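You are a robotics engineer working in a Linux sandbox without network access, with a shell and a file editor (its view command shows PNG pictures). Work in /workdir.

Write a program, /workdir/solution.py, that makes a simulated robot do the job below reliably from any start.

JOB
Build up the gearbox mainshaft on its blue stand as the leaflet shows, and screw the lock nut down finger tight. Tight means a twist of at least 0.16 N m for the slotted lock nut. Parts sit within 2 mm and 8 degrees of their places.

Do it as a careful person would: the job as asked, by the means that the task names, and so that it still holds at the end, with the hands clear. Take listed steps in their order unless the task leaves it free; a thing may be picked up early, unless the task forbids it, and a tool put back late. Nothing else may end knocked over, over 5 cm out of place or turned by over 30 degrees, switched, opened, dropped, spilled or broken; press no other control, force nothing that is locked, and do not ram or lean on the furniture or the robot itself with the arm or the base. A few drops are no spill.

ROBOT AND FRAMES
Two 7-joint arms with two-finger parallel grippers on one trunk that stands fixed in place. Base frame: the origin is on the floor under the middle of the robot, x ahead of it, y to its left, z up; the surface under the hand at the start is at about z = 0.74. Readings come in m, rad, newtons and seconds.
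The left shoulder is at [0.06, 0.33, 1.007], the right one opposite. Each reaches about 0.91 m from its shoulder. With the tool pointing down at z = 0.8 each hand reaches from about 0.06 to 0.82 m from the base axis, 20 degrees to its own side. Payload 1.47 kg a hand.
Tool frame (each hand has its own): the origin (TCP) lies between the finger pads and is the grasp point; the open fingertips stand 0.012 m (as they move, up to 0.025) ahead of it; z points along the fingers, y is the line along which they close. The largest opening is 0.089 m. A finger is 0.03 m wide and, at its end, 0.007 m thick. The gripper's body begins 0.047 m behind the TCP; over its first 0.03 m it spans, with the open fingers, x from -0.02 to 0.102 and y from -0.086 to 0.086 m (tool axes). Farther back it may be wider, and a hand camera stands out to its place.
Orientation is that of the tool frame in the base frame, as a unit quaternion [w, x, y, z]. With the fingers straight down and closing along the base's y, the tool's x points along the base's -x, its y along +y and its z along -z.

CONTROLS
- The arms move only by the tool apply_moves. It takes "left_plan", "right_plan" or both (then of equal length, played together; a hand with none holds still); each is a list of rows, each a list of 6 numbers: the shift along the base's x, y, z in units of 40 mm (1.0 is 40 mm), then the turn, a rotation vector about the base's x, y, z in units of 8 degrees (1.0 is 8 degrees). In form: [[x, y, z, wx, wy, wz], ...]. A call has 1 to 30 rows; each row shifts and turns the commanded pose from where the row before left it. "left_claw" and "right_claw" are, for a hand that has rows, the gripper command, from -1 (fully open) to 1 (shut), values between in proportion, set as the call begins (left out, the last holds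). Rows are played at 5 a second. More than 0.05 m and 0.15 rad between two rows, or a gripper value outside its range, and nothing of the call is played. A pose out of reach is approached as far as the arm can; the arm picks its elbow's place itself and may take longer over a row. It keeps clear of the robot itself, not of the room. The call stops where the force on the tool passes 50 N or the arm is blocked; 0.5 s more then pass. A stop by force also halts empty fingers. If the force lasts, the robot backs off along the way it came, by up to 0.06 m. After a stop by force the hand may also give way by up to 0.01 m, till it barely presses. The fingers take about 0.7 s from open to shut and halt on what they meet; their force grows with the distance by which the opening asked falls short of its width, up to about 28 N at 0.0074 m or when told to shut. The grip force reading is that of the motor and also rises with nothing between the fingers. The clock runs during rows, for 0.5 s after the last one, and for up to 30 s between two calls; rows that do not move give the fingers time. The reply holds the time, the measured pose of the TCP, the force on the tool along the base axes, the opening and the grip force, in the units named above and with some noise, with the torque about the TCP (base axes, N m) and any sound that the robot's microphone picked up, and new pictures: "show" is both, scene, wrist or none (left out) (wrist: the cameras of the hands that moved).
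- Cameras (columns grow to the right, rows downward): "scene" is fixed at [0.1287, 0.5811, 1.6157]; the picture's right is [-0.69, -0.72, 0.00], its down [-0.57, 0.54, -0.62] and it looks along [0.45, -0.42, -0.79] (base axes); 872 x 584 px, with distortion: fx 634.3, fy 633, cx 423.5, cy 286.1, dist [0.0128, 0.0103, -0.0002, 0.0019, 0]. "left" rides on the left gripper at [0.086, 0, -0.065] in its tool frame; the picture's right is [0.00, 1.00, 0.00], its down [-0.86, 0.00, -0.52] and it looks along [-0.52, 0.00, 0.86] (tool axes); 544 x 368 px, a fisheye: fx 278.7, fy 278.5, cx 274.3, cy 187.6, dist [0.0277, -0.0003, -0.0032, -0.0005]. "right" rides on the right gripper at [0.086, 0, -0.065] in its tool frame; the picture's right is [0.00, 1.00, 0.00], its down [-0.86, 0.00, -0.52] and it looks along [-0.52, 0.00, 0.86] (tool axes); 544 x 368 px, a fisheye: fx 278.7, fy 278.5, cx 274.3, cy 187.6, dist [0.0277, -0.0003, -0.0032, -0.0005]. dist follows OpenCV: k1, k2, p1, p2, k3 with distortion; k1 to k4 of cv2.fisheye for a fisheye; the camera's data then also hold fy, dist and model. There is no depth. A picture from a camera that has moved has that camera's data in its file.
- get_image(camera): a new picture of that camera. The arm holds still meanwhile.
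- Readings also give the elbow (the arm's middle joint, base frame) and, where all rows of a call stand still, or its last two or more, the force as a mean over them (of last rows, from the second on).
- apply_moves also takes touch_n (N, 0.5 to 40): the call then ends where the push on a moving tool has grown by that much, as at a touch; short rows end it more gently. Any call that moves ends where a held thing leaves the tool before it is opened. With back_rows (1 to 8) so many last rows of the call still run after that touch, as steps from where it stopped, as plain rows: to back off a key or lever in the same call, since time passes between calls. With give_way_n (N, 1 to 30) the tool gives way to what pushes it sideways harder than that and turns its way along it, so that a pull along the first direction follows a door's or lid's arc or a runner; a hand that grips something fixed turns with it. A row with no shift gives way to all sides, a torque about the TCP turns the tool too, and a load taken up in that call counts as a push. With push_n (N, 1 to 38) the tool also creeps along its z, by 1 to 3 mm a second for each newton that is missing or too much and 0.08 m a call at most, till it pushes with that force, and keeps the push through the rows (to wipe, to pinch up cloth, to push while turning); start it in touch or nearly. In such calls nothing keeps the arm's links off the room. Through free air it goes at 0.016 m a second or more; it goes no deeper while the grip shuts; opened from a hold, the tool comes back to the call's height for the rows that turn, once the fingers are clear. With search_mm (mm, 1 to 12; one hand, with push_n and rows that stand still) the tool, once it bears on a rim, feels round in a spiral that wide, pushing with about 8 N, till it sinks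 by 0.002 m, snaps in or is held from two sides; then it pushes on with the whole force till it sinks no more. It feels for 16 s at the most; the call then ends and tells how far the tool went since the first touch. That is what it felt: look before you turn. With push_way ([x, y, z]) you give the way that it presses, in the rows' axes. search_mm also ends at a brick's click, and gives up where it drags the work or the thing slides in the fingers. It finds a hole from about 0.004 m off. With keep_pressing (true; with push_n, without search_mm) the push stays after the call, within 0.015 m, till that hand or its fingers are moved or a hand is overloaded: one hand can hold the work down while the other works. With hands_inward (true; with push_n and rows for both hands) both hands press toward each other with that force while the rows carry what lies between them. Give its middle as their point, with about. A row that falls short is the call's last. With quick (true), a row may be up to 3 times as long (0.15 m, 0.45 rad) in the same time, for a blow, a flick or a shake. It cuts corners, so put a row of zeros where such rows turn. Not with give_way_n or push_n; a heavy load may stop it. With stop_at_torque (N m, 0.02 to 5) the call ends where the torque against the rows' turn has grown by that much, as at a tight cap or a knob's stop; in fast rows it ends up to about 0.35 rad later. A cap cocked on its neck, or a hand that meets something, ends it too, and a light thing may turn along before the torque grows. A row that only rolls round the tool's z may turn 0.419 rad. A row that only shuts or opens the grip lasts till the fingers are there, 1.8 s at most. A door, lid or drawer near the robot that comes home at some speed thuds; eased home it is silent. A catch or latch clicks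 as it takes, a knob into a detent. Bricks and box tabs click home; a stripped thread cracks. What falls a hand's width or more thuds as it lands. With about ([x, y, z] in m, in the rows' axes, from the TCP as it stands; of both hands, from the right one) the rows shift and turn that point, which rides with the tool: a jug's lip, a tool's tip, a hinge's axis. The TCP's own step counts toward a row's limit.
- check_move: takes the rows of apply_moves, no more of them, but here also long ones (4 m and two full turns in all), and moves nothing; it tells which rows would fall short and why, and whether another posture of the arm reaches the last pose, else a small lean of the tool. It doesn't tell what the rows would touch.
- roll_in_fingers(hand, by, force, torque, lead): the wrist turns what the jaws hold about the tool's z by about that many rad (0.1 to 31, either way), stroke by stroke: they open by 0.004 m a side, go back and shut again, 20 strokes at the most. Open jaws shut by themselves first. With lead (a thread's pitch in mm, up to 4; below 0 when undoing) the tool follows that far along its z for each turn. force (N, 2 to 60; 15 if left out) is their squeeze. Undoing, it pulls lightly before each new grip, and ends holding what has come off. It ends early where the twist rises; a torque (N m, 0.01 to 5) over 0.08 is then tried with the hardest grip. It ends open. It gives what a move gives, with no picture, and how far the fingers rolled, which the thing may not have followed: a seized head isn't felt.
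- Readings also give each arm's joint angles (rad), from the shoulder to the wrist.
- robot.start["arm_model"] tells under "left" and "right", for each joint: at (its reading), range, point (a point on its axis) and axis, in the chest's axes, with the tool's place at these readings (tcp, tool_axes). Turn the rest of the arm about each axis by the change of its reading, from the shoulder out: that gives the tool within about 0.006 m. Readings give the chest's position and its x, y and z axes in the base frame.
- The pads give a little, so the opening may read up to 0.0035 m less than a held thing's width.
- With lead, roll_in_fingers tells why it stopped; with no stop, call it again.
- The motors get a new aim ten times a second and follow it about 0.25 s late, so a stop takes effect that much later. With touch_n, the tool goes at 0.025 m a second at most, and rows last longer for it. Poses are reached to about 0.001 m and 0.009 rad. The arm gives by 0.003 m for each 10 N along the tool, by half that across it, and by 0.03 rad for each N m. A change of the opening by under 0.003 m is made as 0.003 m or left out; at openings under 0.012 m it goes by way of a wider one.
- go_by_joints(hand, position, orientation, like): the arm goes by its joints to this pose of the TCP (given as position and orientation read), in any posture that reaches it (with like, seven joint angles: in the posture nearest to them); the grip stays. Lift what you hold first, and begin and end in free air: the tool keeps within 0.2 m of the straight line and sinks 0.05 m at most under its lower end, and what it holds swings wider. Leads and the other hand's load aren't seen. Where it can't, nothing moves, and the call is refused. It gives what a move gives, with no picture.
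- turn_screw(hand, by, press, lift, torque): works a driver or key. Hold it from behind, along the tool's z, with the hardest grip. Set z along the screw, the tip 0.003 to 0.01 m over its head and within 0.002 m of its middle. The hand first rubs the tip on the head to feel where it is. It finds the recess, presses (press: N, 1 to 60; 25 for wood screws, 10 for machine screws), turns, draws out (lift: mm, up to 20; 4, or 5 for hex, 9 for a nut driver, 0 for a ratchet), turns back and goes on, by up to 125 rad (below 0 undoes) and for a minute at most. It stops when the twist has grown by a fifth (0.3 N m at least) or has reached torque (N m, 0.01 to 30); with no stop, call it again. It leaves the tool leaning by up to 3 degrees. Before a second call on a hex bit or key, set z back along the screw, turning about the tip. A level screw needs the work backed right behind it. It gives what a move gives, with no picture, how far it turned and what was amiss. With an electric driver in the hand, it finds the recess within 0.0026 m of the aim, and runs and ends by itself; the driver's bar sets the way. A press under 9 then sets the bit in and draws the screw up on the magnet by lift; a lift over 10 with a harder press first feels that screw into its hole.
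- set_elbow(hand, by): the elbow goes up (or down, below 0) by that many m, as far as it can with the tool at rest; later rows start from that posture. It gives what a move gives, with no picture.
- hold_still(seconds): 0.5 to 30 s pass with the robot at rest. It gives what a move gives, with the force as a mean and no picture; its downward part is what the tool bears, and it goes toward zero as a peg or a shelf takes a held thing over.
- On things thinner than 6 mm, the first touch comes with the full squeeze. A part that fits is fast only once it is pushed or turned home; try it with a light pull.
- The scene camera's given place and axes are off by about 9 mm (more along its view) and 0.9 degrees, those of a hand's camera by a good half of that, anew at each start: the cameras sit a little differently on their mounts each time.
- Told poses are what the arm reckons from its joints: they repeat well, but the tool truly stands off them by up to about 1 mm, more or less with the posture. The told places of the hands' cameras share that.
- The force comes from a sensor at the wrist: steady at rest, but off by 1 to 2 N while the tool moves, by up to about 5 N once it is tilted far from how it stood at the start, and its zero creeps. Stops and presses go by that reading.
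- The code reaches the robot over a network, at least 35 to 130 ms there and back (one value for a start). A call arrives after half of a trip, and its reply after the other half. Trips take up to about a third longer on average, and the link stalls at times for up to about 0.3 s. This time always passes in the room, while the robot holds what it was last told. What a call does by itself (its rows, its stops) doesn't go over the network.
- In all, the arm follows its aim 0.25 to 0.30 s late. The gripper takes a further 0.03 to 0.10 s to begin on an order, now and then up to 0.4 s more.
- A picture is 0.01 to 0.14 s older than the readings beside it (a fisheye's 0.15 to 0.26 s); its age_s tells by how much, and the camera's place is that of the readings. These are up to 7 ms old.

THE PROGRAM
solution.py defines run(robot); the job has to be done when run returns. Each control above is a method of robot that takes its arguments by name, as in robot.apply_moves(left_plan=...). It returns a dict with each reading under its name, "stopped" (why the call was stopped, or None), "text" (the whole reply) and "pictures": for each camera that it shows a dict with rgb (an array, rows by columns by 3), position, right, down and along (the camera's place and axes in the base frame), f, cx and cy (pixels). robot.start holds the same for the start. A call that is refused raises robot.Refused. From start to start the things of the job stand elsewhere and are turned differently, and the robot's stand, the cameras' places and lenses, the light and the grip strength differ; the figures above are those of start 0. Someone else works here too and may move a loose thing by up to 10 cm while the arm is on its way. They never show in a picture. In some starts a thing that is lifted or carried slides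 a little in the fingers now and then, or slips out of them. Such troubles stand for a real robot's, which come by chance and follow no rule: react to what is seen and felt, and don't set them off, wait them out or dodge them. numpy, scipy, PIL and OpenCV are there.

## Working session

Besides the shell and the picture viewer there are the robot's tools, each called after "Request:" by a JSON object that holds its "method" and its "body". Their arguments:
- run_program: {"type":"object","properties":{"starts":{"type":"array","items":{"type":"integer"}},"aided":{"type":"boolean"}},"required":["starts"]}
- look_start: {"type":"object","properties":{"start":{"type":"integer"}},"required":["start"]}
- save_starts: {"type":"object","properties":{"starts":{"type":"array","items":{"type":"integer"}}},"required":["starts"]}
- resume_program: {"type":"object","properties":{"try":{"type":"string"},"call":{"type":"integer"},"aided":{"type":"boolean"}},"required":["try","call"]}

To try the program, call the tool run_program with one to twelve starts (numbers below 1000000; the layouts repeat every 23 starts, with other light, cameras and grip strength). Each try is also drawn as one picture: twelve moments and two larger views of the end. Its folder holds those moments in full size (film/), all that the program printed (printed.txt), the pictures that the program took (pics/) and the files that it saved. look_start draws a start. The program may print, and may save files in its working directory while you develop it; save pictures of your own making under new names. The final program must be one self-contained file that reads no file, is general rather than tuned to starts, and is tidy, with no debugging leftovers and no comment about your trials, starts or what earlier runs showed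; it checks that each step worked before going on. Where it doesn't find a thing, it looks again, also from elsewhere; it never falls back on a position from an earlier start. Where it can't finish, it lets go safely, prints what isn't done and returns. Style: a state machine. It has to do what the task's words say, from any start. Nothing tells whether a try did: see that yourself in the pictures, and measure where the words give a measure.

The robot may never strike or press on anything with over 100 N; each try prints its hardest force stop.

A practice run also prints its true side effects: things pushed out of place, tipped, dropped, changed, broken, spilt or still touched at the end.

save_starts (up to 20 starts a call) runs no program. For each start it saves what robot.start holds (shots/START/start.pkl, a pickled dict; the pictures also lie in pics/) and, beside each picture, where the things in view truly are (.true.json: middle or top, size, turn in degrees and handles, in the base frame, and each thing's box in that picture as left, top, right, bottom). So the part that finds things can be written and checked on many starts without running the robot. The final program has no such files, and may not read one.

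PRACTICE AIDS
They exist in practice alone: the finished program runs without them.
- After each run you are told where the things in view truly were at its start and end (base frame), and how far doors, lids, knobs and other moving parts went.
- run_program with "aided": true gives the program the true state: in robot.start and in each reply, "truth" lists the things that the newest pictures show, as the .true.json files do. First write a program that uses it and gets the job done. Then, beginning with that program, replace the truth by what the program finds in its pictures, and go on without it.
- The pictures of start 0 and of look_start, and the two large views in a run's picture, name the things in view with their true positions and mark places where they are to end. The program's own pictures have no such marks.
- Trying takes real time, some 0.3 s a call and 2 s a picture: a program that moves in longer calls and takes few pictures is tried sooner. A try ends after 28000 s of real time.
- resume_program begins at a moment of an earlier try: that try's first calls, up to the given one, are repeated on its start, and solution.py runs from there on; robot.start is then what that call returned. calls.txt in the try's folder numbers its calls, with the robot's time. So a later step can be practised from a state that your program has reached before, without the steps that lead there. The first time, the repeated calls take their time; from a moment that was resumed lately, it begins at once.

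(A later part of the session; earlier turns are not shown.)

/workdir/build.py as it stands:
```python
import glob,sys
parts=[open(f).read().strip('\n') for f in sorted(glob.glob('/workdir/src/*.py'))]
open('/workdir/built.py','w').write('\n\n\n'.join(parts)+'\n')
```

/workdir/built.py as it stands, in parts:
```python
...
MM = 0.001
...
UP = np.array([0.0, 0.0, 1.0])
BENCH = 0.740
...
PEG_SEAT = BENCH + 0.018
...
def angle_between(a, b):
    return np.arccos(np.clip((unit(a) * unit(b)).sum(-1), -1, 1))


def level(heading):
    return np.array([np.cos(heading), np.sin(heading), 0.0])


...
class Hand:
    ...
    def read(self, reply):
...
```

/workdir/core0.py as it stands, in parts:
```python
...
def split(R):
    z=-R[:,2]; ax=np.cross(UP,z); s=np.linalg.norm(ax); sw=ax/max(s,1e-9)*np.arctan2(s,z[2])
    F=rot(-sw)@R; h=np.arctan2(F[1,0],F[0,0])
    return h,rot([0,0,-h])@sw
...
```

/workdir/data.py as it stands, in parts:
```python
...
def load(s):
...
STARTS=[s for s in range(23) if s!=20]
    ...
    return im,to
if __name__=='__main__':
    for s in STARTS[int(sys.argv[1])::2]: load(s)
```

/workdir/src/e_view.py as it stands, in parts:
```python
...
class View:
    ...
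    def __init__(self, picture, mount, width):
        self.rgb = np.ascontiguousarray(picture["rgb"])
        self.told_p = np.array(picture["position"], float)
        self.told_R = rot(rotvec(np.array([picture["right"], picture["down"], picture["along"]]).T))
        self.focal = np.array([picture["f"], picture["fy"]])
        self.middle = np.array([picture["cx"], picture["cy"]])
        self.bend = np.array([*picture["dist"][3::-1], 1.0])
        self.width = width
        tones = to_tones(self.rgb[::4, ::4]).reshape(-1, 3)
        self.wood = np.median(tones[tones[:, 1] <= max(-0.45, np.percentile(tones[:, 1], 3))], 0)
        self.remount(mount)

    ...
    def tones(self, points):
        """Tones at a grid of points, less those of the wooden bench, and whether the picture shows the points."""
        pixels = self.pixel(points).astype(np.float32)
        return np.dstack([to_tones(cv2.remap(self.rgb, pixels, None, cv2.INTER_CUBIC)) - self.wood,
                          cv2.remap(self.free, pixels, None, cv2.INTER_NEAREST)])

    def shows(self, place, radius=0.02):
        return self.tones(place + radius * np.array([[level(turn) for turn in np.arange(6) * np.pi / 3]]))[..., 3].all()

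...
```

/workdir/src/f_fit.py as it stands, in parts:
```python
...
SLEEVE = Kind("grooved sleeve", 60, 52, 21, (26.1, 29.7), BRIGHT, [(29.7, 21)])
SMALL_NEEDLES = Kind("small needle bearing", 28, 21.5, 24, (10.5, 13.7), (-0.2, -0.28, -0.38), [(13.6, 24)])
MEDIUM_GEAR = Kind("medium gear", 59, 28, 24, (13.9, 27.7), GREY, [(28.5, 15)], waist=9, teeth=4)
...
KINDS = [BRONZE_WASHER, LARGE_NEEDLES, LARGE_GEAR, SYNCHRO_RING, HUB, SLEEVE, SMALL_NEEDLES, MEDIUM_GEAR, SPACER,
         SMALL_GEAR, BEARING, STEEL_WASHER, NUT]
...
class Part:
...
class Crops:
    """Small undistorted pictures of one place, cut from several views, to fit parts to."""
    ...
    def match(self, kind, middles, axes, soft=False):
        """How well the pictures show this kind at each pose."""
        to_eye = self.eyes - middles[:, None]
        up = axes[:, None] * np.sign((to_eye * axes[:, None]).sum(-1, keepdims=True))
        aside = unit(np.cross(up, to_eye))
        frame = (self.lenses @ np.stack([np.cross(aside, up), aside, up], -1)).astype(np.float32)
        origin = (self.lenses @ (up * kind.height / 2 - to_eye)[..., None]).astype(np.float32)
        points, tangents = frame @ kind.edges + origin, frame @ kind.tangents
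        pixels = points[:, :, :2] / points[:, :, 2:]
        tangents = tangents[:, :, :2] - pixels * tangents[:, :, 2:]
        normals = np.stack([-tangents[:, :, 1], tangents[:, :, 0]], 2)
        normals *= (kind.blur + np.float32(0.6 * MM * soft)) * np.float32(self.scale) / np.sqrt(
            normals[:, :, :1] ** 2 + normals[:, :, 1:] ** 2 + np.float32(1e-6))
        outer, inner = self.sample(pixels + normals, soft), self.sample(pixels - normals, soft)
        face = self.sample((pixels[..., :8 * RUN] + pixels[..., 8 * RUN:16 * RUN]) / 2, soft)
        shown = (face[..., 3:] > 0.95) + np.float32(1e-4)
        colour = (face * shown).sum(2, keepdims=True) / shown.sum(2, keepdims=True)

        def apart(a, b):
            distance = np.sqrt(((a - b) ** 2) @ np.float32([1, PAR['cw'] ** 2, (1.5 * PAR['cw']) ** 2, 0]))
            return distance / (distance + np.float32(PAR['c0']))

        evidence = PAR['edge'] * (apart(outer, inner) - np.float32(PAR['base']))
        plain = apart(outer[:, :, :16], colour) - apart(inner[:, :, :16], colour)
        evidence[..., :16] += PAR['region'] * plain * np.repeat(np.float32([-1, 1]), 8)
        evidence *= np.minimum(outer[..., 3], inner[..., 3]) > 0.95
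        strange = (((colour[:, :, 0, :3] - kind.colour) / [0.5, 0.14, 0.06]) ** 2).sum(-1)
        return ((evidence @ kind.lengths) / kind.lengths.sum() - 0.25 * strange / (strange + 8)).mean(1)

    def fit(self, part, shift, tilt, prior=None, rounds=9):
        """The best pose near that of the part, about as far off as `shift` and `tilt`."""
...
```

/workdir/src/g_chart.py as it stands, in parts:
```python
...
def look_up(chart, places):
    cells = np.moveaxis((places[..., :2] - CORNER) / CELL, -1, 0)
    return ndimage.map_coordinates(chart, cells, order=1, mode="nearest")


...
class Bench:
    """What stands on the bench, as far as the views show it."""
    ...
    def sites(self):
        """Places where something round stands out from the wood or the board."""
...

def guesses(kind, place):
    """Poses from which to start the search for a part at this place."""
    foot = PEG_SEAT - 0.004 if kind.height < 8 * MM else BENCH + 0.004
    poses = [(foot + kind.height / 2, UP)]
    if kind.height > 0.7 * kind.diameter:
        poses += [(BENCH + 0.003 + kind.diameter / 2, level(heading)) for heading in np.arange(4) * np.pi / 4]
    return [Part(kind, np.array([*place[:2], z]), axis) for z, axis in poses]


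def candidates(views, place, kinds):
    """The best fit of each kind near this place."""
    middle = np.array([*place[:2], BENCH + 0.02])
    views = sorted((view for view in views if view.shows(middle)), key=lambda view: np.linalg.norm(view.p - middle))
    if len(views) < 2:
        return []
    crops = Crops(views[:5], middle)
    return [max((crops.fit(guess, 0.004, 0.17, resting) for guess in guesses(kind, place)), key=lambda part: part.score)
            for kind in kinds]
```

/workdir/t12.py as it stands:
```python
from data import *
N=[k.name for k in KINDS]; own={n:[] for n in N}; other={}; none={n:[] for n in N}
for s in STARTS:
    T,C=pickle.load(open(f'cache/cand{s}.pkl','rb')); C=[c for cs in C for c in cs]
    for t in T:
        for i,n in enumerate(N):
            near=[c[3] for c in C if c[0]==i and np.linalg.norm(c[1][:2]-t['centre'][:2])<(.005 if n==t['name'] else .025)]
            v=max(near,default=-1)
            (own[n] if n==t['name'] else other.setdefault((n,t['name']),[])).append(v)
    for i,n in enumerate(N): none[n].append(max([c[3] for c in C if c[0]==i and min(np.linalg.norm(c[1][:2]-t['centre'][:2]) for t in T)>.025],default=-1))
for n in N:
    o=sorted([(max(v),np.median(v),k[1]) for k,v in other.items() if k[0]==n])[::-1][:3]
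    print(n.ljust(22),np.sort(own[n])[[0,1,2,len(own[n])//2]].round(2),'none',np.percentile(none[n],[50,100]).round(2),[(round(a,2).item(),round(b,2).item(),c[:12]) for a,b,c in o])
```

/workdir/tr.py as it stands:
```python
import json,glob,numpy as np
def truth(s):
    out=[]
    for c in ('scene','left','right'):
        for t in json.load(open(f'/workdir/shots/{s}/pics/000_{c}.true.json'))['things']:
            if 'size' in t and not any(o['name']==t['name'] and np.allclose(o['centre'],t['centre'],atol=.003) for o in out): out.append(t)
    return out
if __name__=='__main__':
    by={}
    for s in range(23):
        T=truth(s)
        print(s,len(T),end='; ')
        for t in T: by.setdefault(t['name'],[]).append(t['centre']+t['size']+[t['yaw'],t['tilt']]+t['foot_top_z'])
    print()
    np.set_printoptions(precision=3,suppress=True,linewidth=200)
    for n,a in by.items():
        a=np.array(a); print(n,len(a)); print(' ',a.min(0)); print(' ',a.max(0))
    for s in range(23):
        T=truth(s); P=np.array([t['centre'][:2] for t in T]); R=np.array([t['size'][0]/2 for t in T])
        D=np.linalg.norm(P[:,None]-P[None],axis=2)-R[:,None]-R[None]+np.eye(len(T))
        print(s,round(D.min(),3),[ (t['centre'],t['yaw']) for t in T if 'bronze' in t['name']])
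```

View /workdir/v/m.jpg

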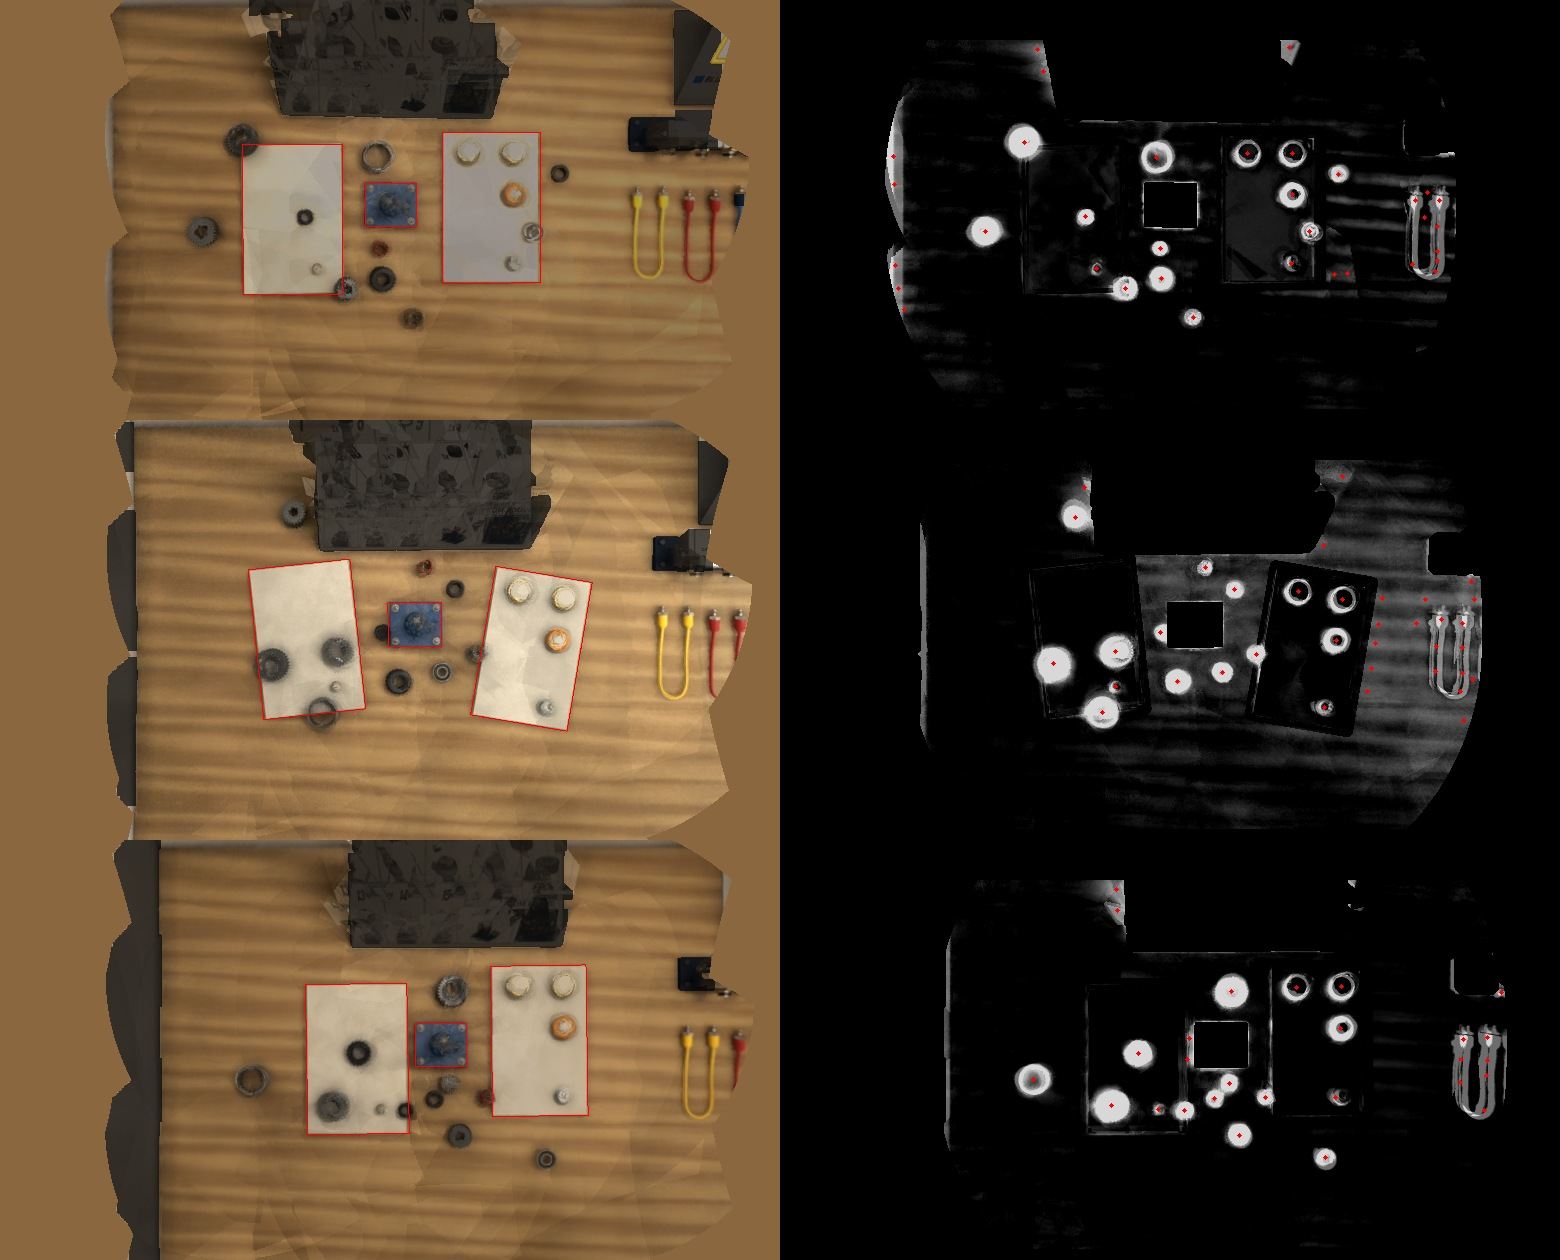

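```bash
cd /workdir; export OMP_NUM_THREADS=1; ulimit -v 2500000; python3 - <<'E'
s=open('/workdir/src/e_view.py').read()
s=s.replace("tones[tones[:, 1] <= max(-0.45, np.percentile(tones[:, 1], 3))]","tones[tones[:, 1] < np.percentile(tones[:, 1], 12) + 0.17]")
open('/workdir/src/e_view.py','w').write(s)
s=open('/workdir/src/g_chart.py').read()
a=s.index("def guesses"); b=s.index("def candidates")
s=s[:a]+'''def guesses(kind, place):
    """Poses from which to search for a part at this place, each with how far to shift and to tilt it."""
    poses = [(BENCH + 0.005 + kind.height / 2, UP, 0.004, 0.17)]
    if kind.height < 8 * MM:
        poses += [(PEG_SEAT + kind.height / 2, UP, (0.007, 0.007, 0.001), 0.01)]
    if kind.height > 0.7 * kind.diameter:
        poses += [(BENCH + 0.003 + kind.diameter / 2, level(heading), 0.004, 0.2) for heading in np.arange(4) * np.pi / 4]
    return [(Part(kind, np.array([*place[:2], z]), axis), shift, tilt) for z, axis, shift, tilt in poses]


'''+s[b:]
s=s.replace("crops.fit(guess, 0.004, 0.17, resting)","crops.fit(*guess, resting)")
open('/workdir/src/g_chart.py','w').write(s)
s=open('/workdir/src/f_fit.py').read()
s=s.replace("        strange = (((colour","        self.debug = outer, inner, face, colour\n        strange = (((colour")
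open('/workdir/src/f_fit.py','w').write(s)
E
python3 build.py; cat > t11.py <<'E'
from data import *
for s in STARTS[int(sys.argv[1])::2]:
    d=load(s); t0=time.process_time(); B=Bench(d['survey']); S=B.sites(); out=[]
    for p in S:
        c=np.array([*p,.76]); vs=sorted([v for v in d['survey'] if v.shows(c)],key=lambda v:np.linalg.norm(v.p-c))[:5]
        C=candidates(d['survey'],p,KINDS)
        if not C: continue
        cr=Crops(vs,c); row=[]
        for q in C:
            cr.match(q.kind,q.middle[None],q.axis[None]); row.append((KINDS.index(q.kind),q.middle,q.axis,q.score,[x[0] for x in cr.debug],look_up(B.response,p[None])[0]))
        out.append(row)
    close=[]
    for t in d['parts']:
        if len(t['views'])<2 or (s==0 and 'small needle' in t['name']): continue
        c=np.array([*t['centre'][:2],.76]); C=candidates(t['views'],c+[.002,-.002,0],KINDS); cr=Crops(t['views'],c); row=[]
        for q in C:
            cr.match(q.kind,q.middle[None],q.axis[None]); row.append((KINDS.index(q.kind),q.middle,q.axis,q.score,[x[0] for x in cr.debug],0))
        if row: close.append(row)
    dt=time.process_time()-t0
    T=np.array([t['centre'][:2] for t in d['parts']]); D=np.linalg.norm(T[:,None]-np.array(S)[None],axis=2)
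    print(s,round(dt,1),len(S),D.min(1).max().round(3),end='; ')
    pickle.dump(([{k:v for k,v in t.items() if k!='views'} for t in d['parts']],out,close),open(f'cache/cand{s}.pkl','wb'))
E
(timeout 560 python3 t11.py 0 > o1.txt 2>&1 &  timeout 560 python3 t11.py 1 > o2.txt 2>&1; wait); cat o1.txt o2.txt
sed -i 's/T,C=pickle.load(open(f.cache\/cand{s}.pkl.,.rb.));/T,C,_=pickle.load(open(f"cache\/cand{s}.pkl","rb"));/' t12.py; python3 t12.py
```

```text
0 23.1 29 0.004; 2 26.4 35 0.004; 4 23.4 31 0.006; 6 19.4 23 0.006; 8 21.8 27 0.005; 10 24.5 31 0.007; 12 23.9 22 0.003; 14 25.2 25 0.012; 16 24.5 30 0.01; 18 23.3 25 0.008; 21 21.2 25 0.005; 1 22.3 25 0.008; 3 27.5 34 0.006; 5 20.4 26 0.014; 7 25.3 35 0.009; 9 24.9 32 0.01; 11 23.5 27 0.014; 13 26.1 26 0.009; 15 22.2 26 0.012; 17 24.1 29 0.006; 19 22.8 26 0.006; 22 27.0 36 0.009; bronze thrust washer   [0.23 0.26 0.3  0.36] none [0.02 0.17] [(0.16, 0.07, 'splined hub'), (0.02, -0.04, 'grooved slee'), (-0.01, -0.09, 'brass synchr')]
large needle bearing   [0.08 0.16 0.17 0.28] none [-0.04  0.03] [(0.18, 0.12, 'large gear'), (0.14, 0.04, 'black spacer'), (0.13, 0.07, 'ball bearing')]
large gear             [0.19 0.2  0.21 0.26] none [-0.08 -0.02] [(0.09, 0.04, 'grooved slee'), (0.06, 0.04, 'medium gear'), (0.06, 0.01, 'splined hub')]
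brass synchro ring     [0.25 0.26 0.27 0.38] none [0.12 0.27] [(0.19, 0.16, 'bronze thrus'), (0.14, 0.08, 'grooved slee'), (0.11, 0.06, 'splined hub')]
splined hub            [0.33 0.34 0.34 0.4 ] none [-0.03  0.06] [(0.25, 0.19, 'bronze thrus'), (0.23, 0.18, 'small gear'), (0.21, 0.14, 'medium gear')]
grooved sleeve         [0.11 0.12 0.12 0.21] none [-0.11 -0.04] [(0.11, 0.06, 'medium gear'), (0.09, 0.05, 'large gear'), (0.03, -0.01, 'brass synchr')]
small needle bearing   [0.16 0.18 0.23 0.31] none [-0.07 -0.03] [(0.06, 0.0, 'large needle'), (0.05, 0.03, 'bronze thrus'), (0.0, -0.07, 'ball bearing')]
medium gear            [0.23 0.26 0.27 0.41] none [0.01 0.1 ] [(0.24, 0.22, 'large gear'), (0.2, 0.12, 'splined hub'), (0.17, 0.15, 'grooved slee')]
black spacer           [0.2  0.23 0.23 0.3 ] none [-0.06  0.02] [(0.31, 0.23, 'ball bearing'), (0.2, 0.15, 'large needle'), (0.17, 0.07, 'slotted lock')]
small gear             [0.27 0.29 0.3  0.42] none [0.03 0.11] [(0.41, 0.36, 'splined hub'), (0.3, 0.22, 'brass synchr'), (0.23, 0.2, 'bronze thrus')]
ball bearing           [0.18 0.2  0.21 0.29] none [0.03 0.14] [(0.2, 0.16, 'black spacer'), (0.11, 0.05, 'slotted lock'), (0.1, 0.07, 'large needle')]
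steel washer           [0.03 0.04 0.04 0.12] none [0.1  0.23] [(0.32, 0.26, 'slotted lock'), (0.28, 0.22, 'ball bearing'), (0.24, 0.19, 'black spacer')]
slotted lock nut       [0.21 0.22 0.23 0.29] none [-0.05  0.03] [(0.28, 0.22, 'black spacer'), (0.24, 0.18, 'ball bearing'), (0.16, 0.08, 'large gear')]
```

```bash
cd /workdir; export OMP_NUM_THREADS=1; ulimit -v 2500000; cat > t13.py <<'E'
from data import *
from scipy.optimize import minimize
N=[k.name for k in KINDS]
def feats(c):
    k=KINDS[c[0]]; o,i,f,col=c[4]
    ap=lambda a,b,c0:(lambda d:d/(d+c0))(np.sqrt(((a-b)**2)@[1,1.7,3.8,0]))
    e=ap(o,i,.15); V=len(e); rims=e[:,:8*len(k.rims)].reshape(V,-1,8); rm=rims.mean((0,2)); low=np.sort(rims,2)[...,:3].mean((0,2))
    sk=e[:,8*len(k.rims):].mean() if len(k.skirts) else .5
    dv=np.median(col[:,0,:3],0)-k.colour; st=((dv/[.4,.12,.05])**2).sum()
    out=np.concatenate([i[:,:8],o[:,8:16]],1); ins=np.concatenate([o[:,:8],i[:,8:16]],1)
    lying=abs(c[2][2])<.5
    return [c[3],rm.mean(),rm.min(),low.mean(),low.min(),sk,np.log1p(st),ap(f,col,.15).mean(),ap(out,col,.15).mean(),ap(ins,col,.15).mean(),min(angle_between(c[2],UP),.5)*(not lying),lying]
FN='score rmean rmin lowmean lowmin skirt col rough out ins tilt lying'.split()
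X=[];Y=[];I=[]
for s in STARTS:
    T,C,CL=pickle.load(open(f"cache/cand{s}.pkl","rb"))
    for src,CC in enumerate((C,CL)):
      for j,row in enumerate(CC):
        for c in row:
            t=min(T,key=lambda t:np.linalg.norm(c[1][:2]-t['centre'][:2])); dd=np.linalg.norm(c[1][:2]-t['centre'][:2]); same=t['name']==N[c[0]]
            if same and .005<dd<.025: continue
            X.append(feats(c)); Y.append(same and dd<=.005); I.append((s,src,c[0],N.index(t['name']) if dd<.025 else -1,*c[1]))
X=np.array(X,float);Y=np.array(Y);I=np.array(I); kk=I[:,2].astype(int)
def train(cols,bias=True,l2=.003,show=False):
    A=np.hstack([X[:,[FN.index(c) for c in cols]],np.eye(13)[kk]*bias,np.ones((len(X),1))]); y=Y*2.-1
    def f(w):
        m=-y*(A@w); return np.logaddexp(0,m).sum()+l2*w@w,A.T@(-y/(1+np.exp(-m)))+2*l2*w
    r=minimize(f,np.zeros(A.shape[1]),jac=True,method='L-BFGS-B'); z=A@r.x
    print(round(r.fun,1),'fn',(Y&(z<0)).sum(),'fp',(~Y&(z>0)).sum(),dict(zip(cols,r.x[:len(cols)].round(1).tolist())),(r.x[len(cols):-1]+r.x[-1]).round(1))
    if show:
        for i in np.argsort(y*z)[:22]: print('  ',Y[i],z[i].round(1),I[i,:2],N[kk[i]],'on',N[int(I[i,3])] if I[i,3]>=0 else I[i,4:].round(3),X[i].round(2))
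    return z
if __name__=='__main__':
    train(FN,show=True); train(FN,False); train(['score']); train(['score','col']); train(['score','col','lowmin']); train(['score','col','lowmin','rough','tilt','lying']);train(['score','col','lowmean','ins','tilt','lying']); train(['score','col','rmin','rough','skirt','tilt','lying']); train(['col','lowmean','rough','ins','skirt','tilt','lying'])
E
python3 t13.py 2>&1 | grep -v Warn
```

```text
161.4 fn 31 fp 21 {'score': -12.2, 'rmean': -13.6, 'rmin': 8.6, 'lowmean': 9.4, 'lowmin': 19.5, 'skirt': 22.0, 'col': -3.9, 'rough': 0.3, 'out': 12.5, 'ins': -30.5, 'tilt': -10.1, 'lying': -0.3} [ -5.1 -12.  -10.2  -5.2 -12.6 -11.8  -6.4 -12.8 -15.1 -16.5 -10.9 -10.2 -14.1]
   True -9.0 [18.  0.] slotted lock nut on slotted lock nut [0.21 0.61 0.49 0.47 0.28 0.58 0.44 0.4  0.71 0.57 0.07 0.  ]
   True -9.0 [11.  0.] large needle bearing on large needle bearing [0.08 0.6  0.55 0.46 0.39 0.56 1.65 0.59 0.64 0.6  0.   1.  ]
   True -7.0 [17.  0.] ball bearing on ball bearing [0.25 0.71 0.6  0.63 0.49 0.5  0.7  0.41 0.83 0.62 0.39 0.  ]
   True -5.7 [11.  1.] large needle bearing on large needle bearing [0.14 0.66 0.59 0.57 0.47 0.64 1.49 0.64 0.7  0.63 0.   1.  ]
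   True -5.0 [13.  0.] black spacer on black spacer [0.23 0.67 0.65 0.58 0.54 0.71 0.98 0.46 0.74 0.56 0.34 0.  ]
   True -3.8 [3. 0.] ball bearing on ball bearing [0.21 0.63 0.51 0.55 0.4  0.5  0.37 0.32 0.82 0.61 0.04 0.  ]
   True -3.0 [17.  1.] ball bearing on ball bearing [0.45 0.81 0.69 0.76 0.57 0.5  1.12 0.28 0.87 0.45 0.36 0.  ]
   True -2.8 [3. 1.] steel washer on steel washer [0.08 0.48 0.4  0.25 0.17 0.5  0.76 0.22 0.46 0.26 0.02 0.  ]
   False 2.5 [16.  1.] black spacer on ball bearing [0.36 0.76 0.73 0.67 0.59 0.64 0.07 0.32 0.83 0.5  0.02 0.  ]
   False 2.1 [4. 1.] black spacer on ball bearing [0.36 0.74 0.71 0.64 0.58 0.66 0.22 0.35 0.82 0.51 0.02 0.  ]
   True -2.1 [4. 0.] black spacer on black spacer [0.26 0.62 0.55 0.47 0.41 0.71 0.22 0.24 0.7  0.49 0.08 0.  ]
   True -2.1 [15.  1.] grooved sleeve on grooved sleeve [0.18 0.63 0.61 0.49 0.45 0.43 0.05 0.48 0.69 0.51 0.08 0.  ]
   True -1.7 [9. 1.] small gear on small gear [0.32 0.75 0.72 0.66 0.59 0.66 0.8  0.47 0.78 0.51 0.06 0.  ]
   True -1.6 [4. 0.] bronze thrust washer on bronze thrust washer [0.23 0.72 0.72 0.64 0.64 0.5  1.81 0.48 0.83 0.73 0.06 0.  ]
   False 1.4 [5. 0.] ball bearing on black spacer [0.17 0.6  0.54 0.49 0.39 0.5  0.01 0.24 0.69 0.43 0.08 0.  ]
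   True -1.4 [15.  0.] black spacer on black spacer [0.28 0.69 0.67 0.61 0.57 0.68 0.43 0.26 0.73 0.48 0.37 0.  ]
   True -1.4 [3. 0.] steel washer on steel washer [0.03 0.42 0.41 0.25 0.24 0.5  0.71 0.26 0.49 0.32 0.04 0.  ]
   True -1.2 [16.  1.] steel washer on steel washer [0.3  0.66 0.57 0.5  0.37 0.5  1.02 0.24 0.7  0.33 0.11 0.  ]
   True -1.2 [22.  0.] grooved sleeve on grooved sleeve [0.08 0.49 0.49 0.36 0.35 0.51 0.03 0.46 0.63 0.48 0.05 0.  ]
   True -1.2 [14.  0.] steel washer on steel washer [0.06 0.47 0.46 0.38 0.36 0.5  1.08 0.26 0.59 0.4  0.03 0.  ]
   True -1.0 [9. 0.] black spacer on black spacer [0.23 0.67 0.63 0.61 0.57 0.66 0.92 0.31 0.74 0.54 0.   0.  ]
   False 1.0 [22.  1.] steel washer on slotted lock nut [0.41 0.78 0.76 0.72 0.7  0.5  1.2  0.21 0.82 0.54 0.03 0.  ]
244.0 fn 48 fp 37 {'score': 6.0, 'rmean': -23.2, 'rmin': -0.4, 'lowmean': 6.7, 'lowmin': 26.5, 'skirt': 4.5, 'col': -2.6, 'rough': 4.7, 'out': 5.7, 'ins': -22.7, 'tilt': -9.1, 'lying': -1.4} [2.3 2.3 2.3 2.3 2.3 2.3 2.3 2.3 2.3 2.3 2.3 2.3 2.3]
581.7 fn 146 fp 51 {'score': 26.6} [ -7.5  -6.8  -5.5  -7.2  -9.5  -5.2  -5.1  -8.8  -8.6 -11.1  -6.7  -8.4  -8.2]
464.6 fn 115 fp 57 {'score': 23.2, 'col': -2.7} [-0.4 -4.7 -3.5 -3.8 -5.9 -3.5  3.8 -6.4 -6.7 -7.8 -5.  -4.7 -6.3]
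375.3 fn 85 fp 48 {'score': 8.6, 'col': -3.2, 'lowmin': 13.4} [-4.1 -8.  -5.  -6.9 -6.9 -6.6 -0.4 -7.7 -8.9 -8.8 -7.1 -7.5 -8.7]
239.7 fn 49 fp 34 {'score': 0.9, 'col': -3.9, 'lowmin': 16.1, 'rough': -13.3, 'tilt': -9.1, 'lying': -2.3} [ 6.1 -0.2  1.7  3.7 -0.9  0.1  8.7  0.4 -3.2 -2.3 -1.6 -1.6 -1.8]
231.7 fn 49 fp 28 {'score': -1.5, 'col': -4.2, 'lowmean': 25.2, 'ins': -21.7, 'tilt': -10.3, 'lying': -1.5} [ 7.7 -1.6  2.2  4.5  1.2 -0.4  9.1  0.9 -1.4 -1.4 -1.5  0.8  0. ]
242.2 fn 45 fp 35 {'score': -6.2, 'col': -3.6, 'rmin': 24.4, 'rough': -16.4, 'skirt': 12.2, 'tilt': -9.0, 'lying': -3.1} [ -5.4 -10.3 -10.3  -6.2 -14.7 -10.9  -4.1 -12.7 -16.  -16.  -11.5 -12.2 -14.3]
204.6 fn 40 fp 27 {'col': -3.8, 'lowmean': 22.9, 'rough': -1.1, 'ins': -21.9, 'skirt': 15.0, 'tilt': -10.9, 'lying': -0.6} [  0.7  -7.5  -5.8  -1.6  -9.   -6.5   0.2  -8.1 -10.2 -12.4  -7.7  -5.6  -8.7]
```

```bash
cd /workdir; export OMP_NUM_THREADS=1; ulimit -v 2500000; cat > t14.py <<'E'
from t13 import *
ORDER=[0,1,2,3,4,5,3,6,7,8,9,10,11,12]
DATA=[]
for s in STARTS:
    T,C,CL=pickle.load(open(f"cache/cand{s}.pkl","rb")); C=[c for r in C for c in r]
    F=np.array([feats(c) for c in C],float); P=np.array([c[1][:2] for c in C]); k=np.array([c[0] for c in C]); DATA.append((s,T,F,P,k))
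def test(w):
    wv=np.array([w.get(n,0) for n in FN]); res=[]
    for s,T,F,P,k in DATA:
        z=F@wv; cen=[]
        for i in np.argsort(-z):
            if all(np.linalg.norm(P[i]-c)>.026 for c in cen): cen.append(P[i])
        cen=np.array(cen); g=np.linalg.norm(P[:,None]-cen[None],axis=2).argmin(1)
        M=np.full((13,len(cen)),-50.); np.maximum.at(M,(k,g),z); M=M[ORDER]
        tr={}
        for t in T: tr.setdefault(N.index(t['name']),[]).append(np.linalg.norm(cen-t['centre'][:2],axis=1).argmin())
        true=[tr[o][-1 if j==6 else 0] for j,o in enumerate(ORDER)]; v=M[range(14),true].sum()
        for j,o in enumerate(ORDER):
            M2=M.copy(); M2[[i for i in range(14) if ORDER[i]==o],true[j]]=-99; r,c=linear_sum_assignment(-M2)
            res.append((v-M2[r,c].sum(),s,N[o][:12],[N[ORDER[true.index(x)]][:12] if x in true else cen[x].round(2).tolist() for x in [c[j]]][0]))
    res.sort(key=lambda r:r[0]); print(w,'median',round(res[len(res)//2][0],2)); print('   ',[(round(r[0],2).item(),*r[1:]) for r in res[:7]])
test(dict(score=25))
test(dict(score=25,col=-2))
test(dict(lowmean=23,ins=-22,skirt=15,col=-3.8,tilt=-10))
test(dict(lowmean=23,ins=-22,skirt=15,col=-3.8,tilt=-4))
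test(dict(lowmin=20,ins=-15,skirt=10,col=-3.8,tilt=-4))
test(dict(score=10,lowmin=15,ins=-8,col=-3,tilt=-4))
test(dict(score=12,lowmean=15,col=-3,tilt=-4))
test(dict(score=10,lowmin=15,col=-3,tilt=-4))
E
python3 t14.py 2>&1 | grep -v Warn
```

```text
{'score': 25} median 5.51
    [(-3.19, 3, 'steel washer', [0.54, 0.73]), (-2.24, 7, 'steel washer', [0.69, 0.73]), (-1.57, 17, 'steel washer', [0.64, 0.73]), (-1.31, 2, 'steel washer', [0.74, 0.73]), (-1.29, 6, 'steel washer', [0.51, -0.46]), (-1.28, 15, 'steel washer', [0.53, -0.45]), (-1.17, 9, 'steel washer', [0.58, 0.68])]
{'score': 25, 'col': -2} median 7.52
    [(-2.26, 3, 'steel washer', [0.54, 0.73]), (-1.03, 7, 'steel washer', [0.69, 0.73]), (-0.45, 17, 'steel washer', [0.64, 0.73]), (0.01, 22, 'steel washer', [0.64, 0.73]), (0.49, 9, 'steel washer', [0.58, 0.68]), (0.68, 11, 'large needle', [0.66, 0.13]), (0.78, 2, 'steel washer', [0.74, 0.73])]
{'lowmean': 23, 'ins': -22, 'skirt': 15, 'col': -3.8, 'tilt': -10} median 13.5
    [(0.46, 3, 'steel washer', [0.54, 0.73]), (1.13, 22, 'steel washer', [0.64, 0.73]), (1.41, 7, 'steel washer', [0.53, 0.73]), (1.79, 9, 'steel washer', [0.58, 0.68]), (2.57, 17, 'ball bearing', [0.64, 0.73]), (2.87, 17, 'steel washer', [0.64, 0.73]), (3.13, 11, 'large needle', [0.51, 0.2])]
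{'lowmean': 23, 'ins': -22, 'skirt': 15, 'col': -3.8, 'tilt': -4} median 11.6
    [(-2.31, 3, 'steel washer', [0.54, 0.73]), (-1.71, 22, 'steel washer', [0.64, 0.73]), (-1.45, 7, 'steel washer', [0.53, 0.73]), (-0.95, 9, 'steel washer', [0.58, 0.68]), (0.1, 17, 'steel washer', [0.64, 0.73]), (0.65, 3, 'ball bearing', [0.47, 0.7]), (0.89, 16, 'steel washer', [0.68, 0.73])]
{'lowmin': 20, 'ins': -15, 'skirt': 10, 'col': -3.8, 'tilt': -4} median 11.11
    [(-2.1, 3, 'steel washer', [0.54, 0.73]), (-1.03, 22, 'steel washer', [0.64, 0.73]), (-0.79, 3, 'ball bearing', [0.47, 0.7]), (-0.75, 7, 'steel washer', [0.53, 0.73]), (-0.71, 9, 'steel washer', [0.58, 0.68]), (0.19, 17, 'steel washer', [0.64, 0.73]), (0.5, 16, 'steel washer', [0.68, 0.73])]
{'score': 10, 'lowmin': 15, 'ins': -8, 'col': -3, 'tilt': -4} median 9.95
    [(-2.73, 3, 'steel washer', [0.54, 0.73]), (-1.07, 7, 'steel washer', [0.69, 0.73]), (-0.61, 22, 'steel washer', [0.64, 0.73]), (-0.59, 11, 'large needle', [0.61, 0.13]), (-0.35, 17, 'steel washer', [0.64, 0.73]), (-0.27, 9, 'steel washer', [0.58, 0.68]), (0.66, 10, 'steel washer', [0.64, 0.73])]
{'score': 12, 'lowmean': 15, 'col': -3, 'tilt': -4} median 9.85
    [(-4.08, 3, 'steel washer', [0.74, 0.73]), (-2.04, 7, 'steel washer', [0.69, 0.73]), (-1.55, 17, 'steel washer', [0.64, 0.73]), (-0.49, 22, 'steel washer', [0.64, 0.73]), (0.28, 11, 'large needle', [0.62, 0.13]), (0.34, 3, 'black spacer', 'ball bearing'), (0.34, 3, 'ball bearing', 'black spacer')]
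{'score': 10, 'lowmin': 15, 'col': -3, 'tilt': -4} median 9.65
    [(-3.73, 3, 'steel washer', [0.54, 0.73]), (-1.68, 7, 'steel washer', [0.69, 0.73]), (-1.34, 17, 'steel washer', [0.64, 0.73]), (-0.96, 11, 'large needle', [0.61, 0.13]), (-0.49, 22, 'steel washer', [0.64, 0.73]), (0.1, 9, 'steel washer', [0.58, 0.68]), (0.18, 10, 'steel washer', [0.64, 0.73])]
```

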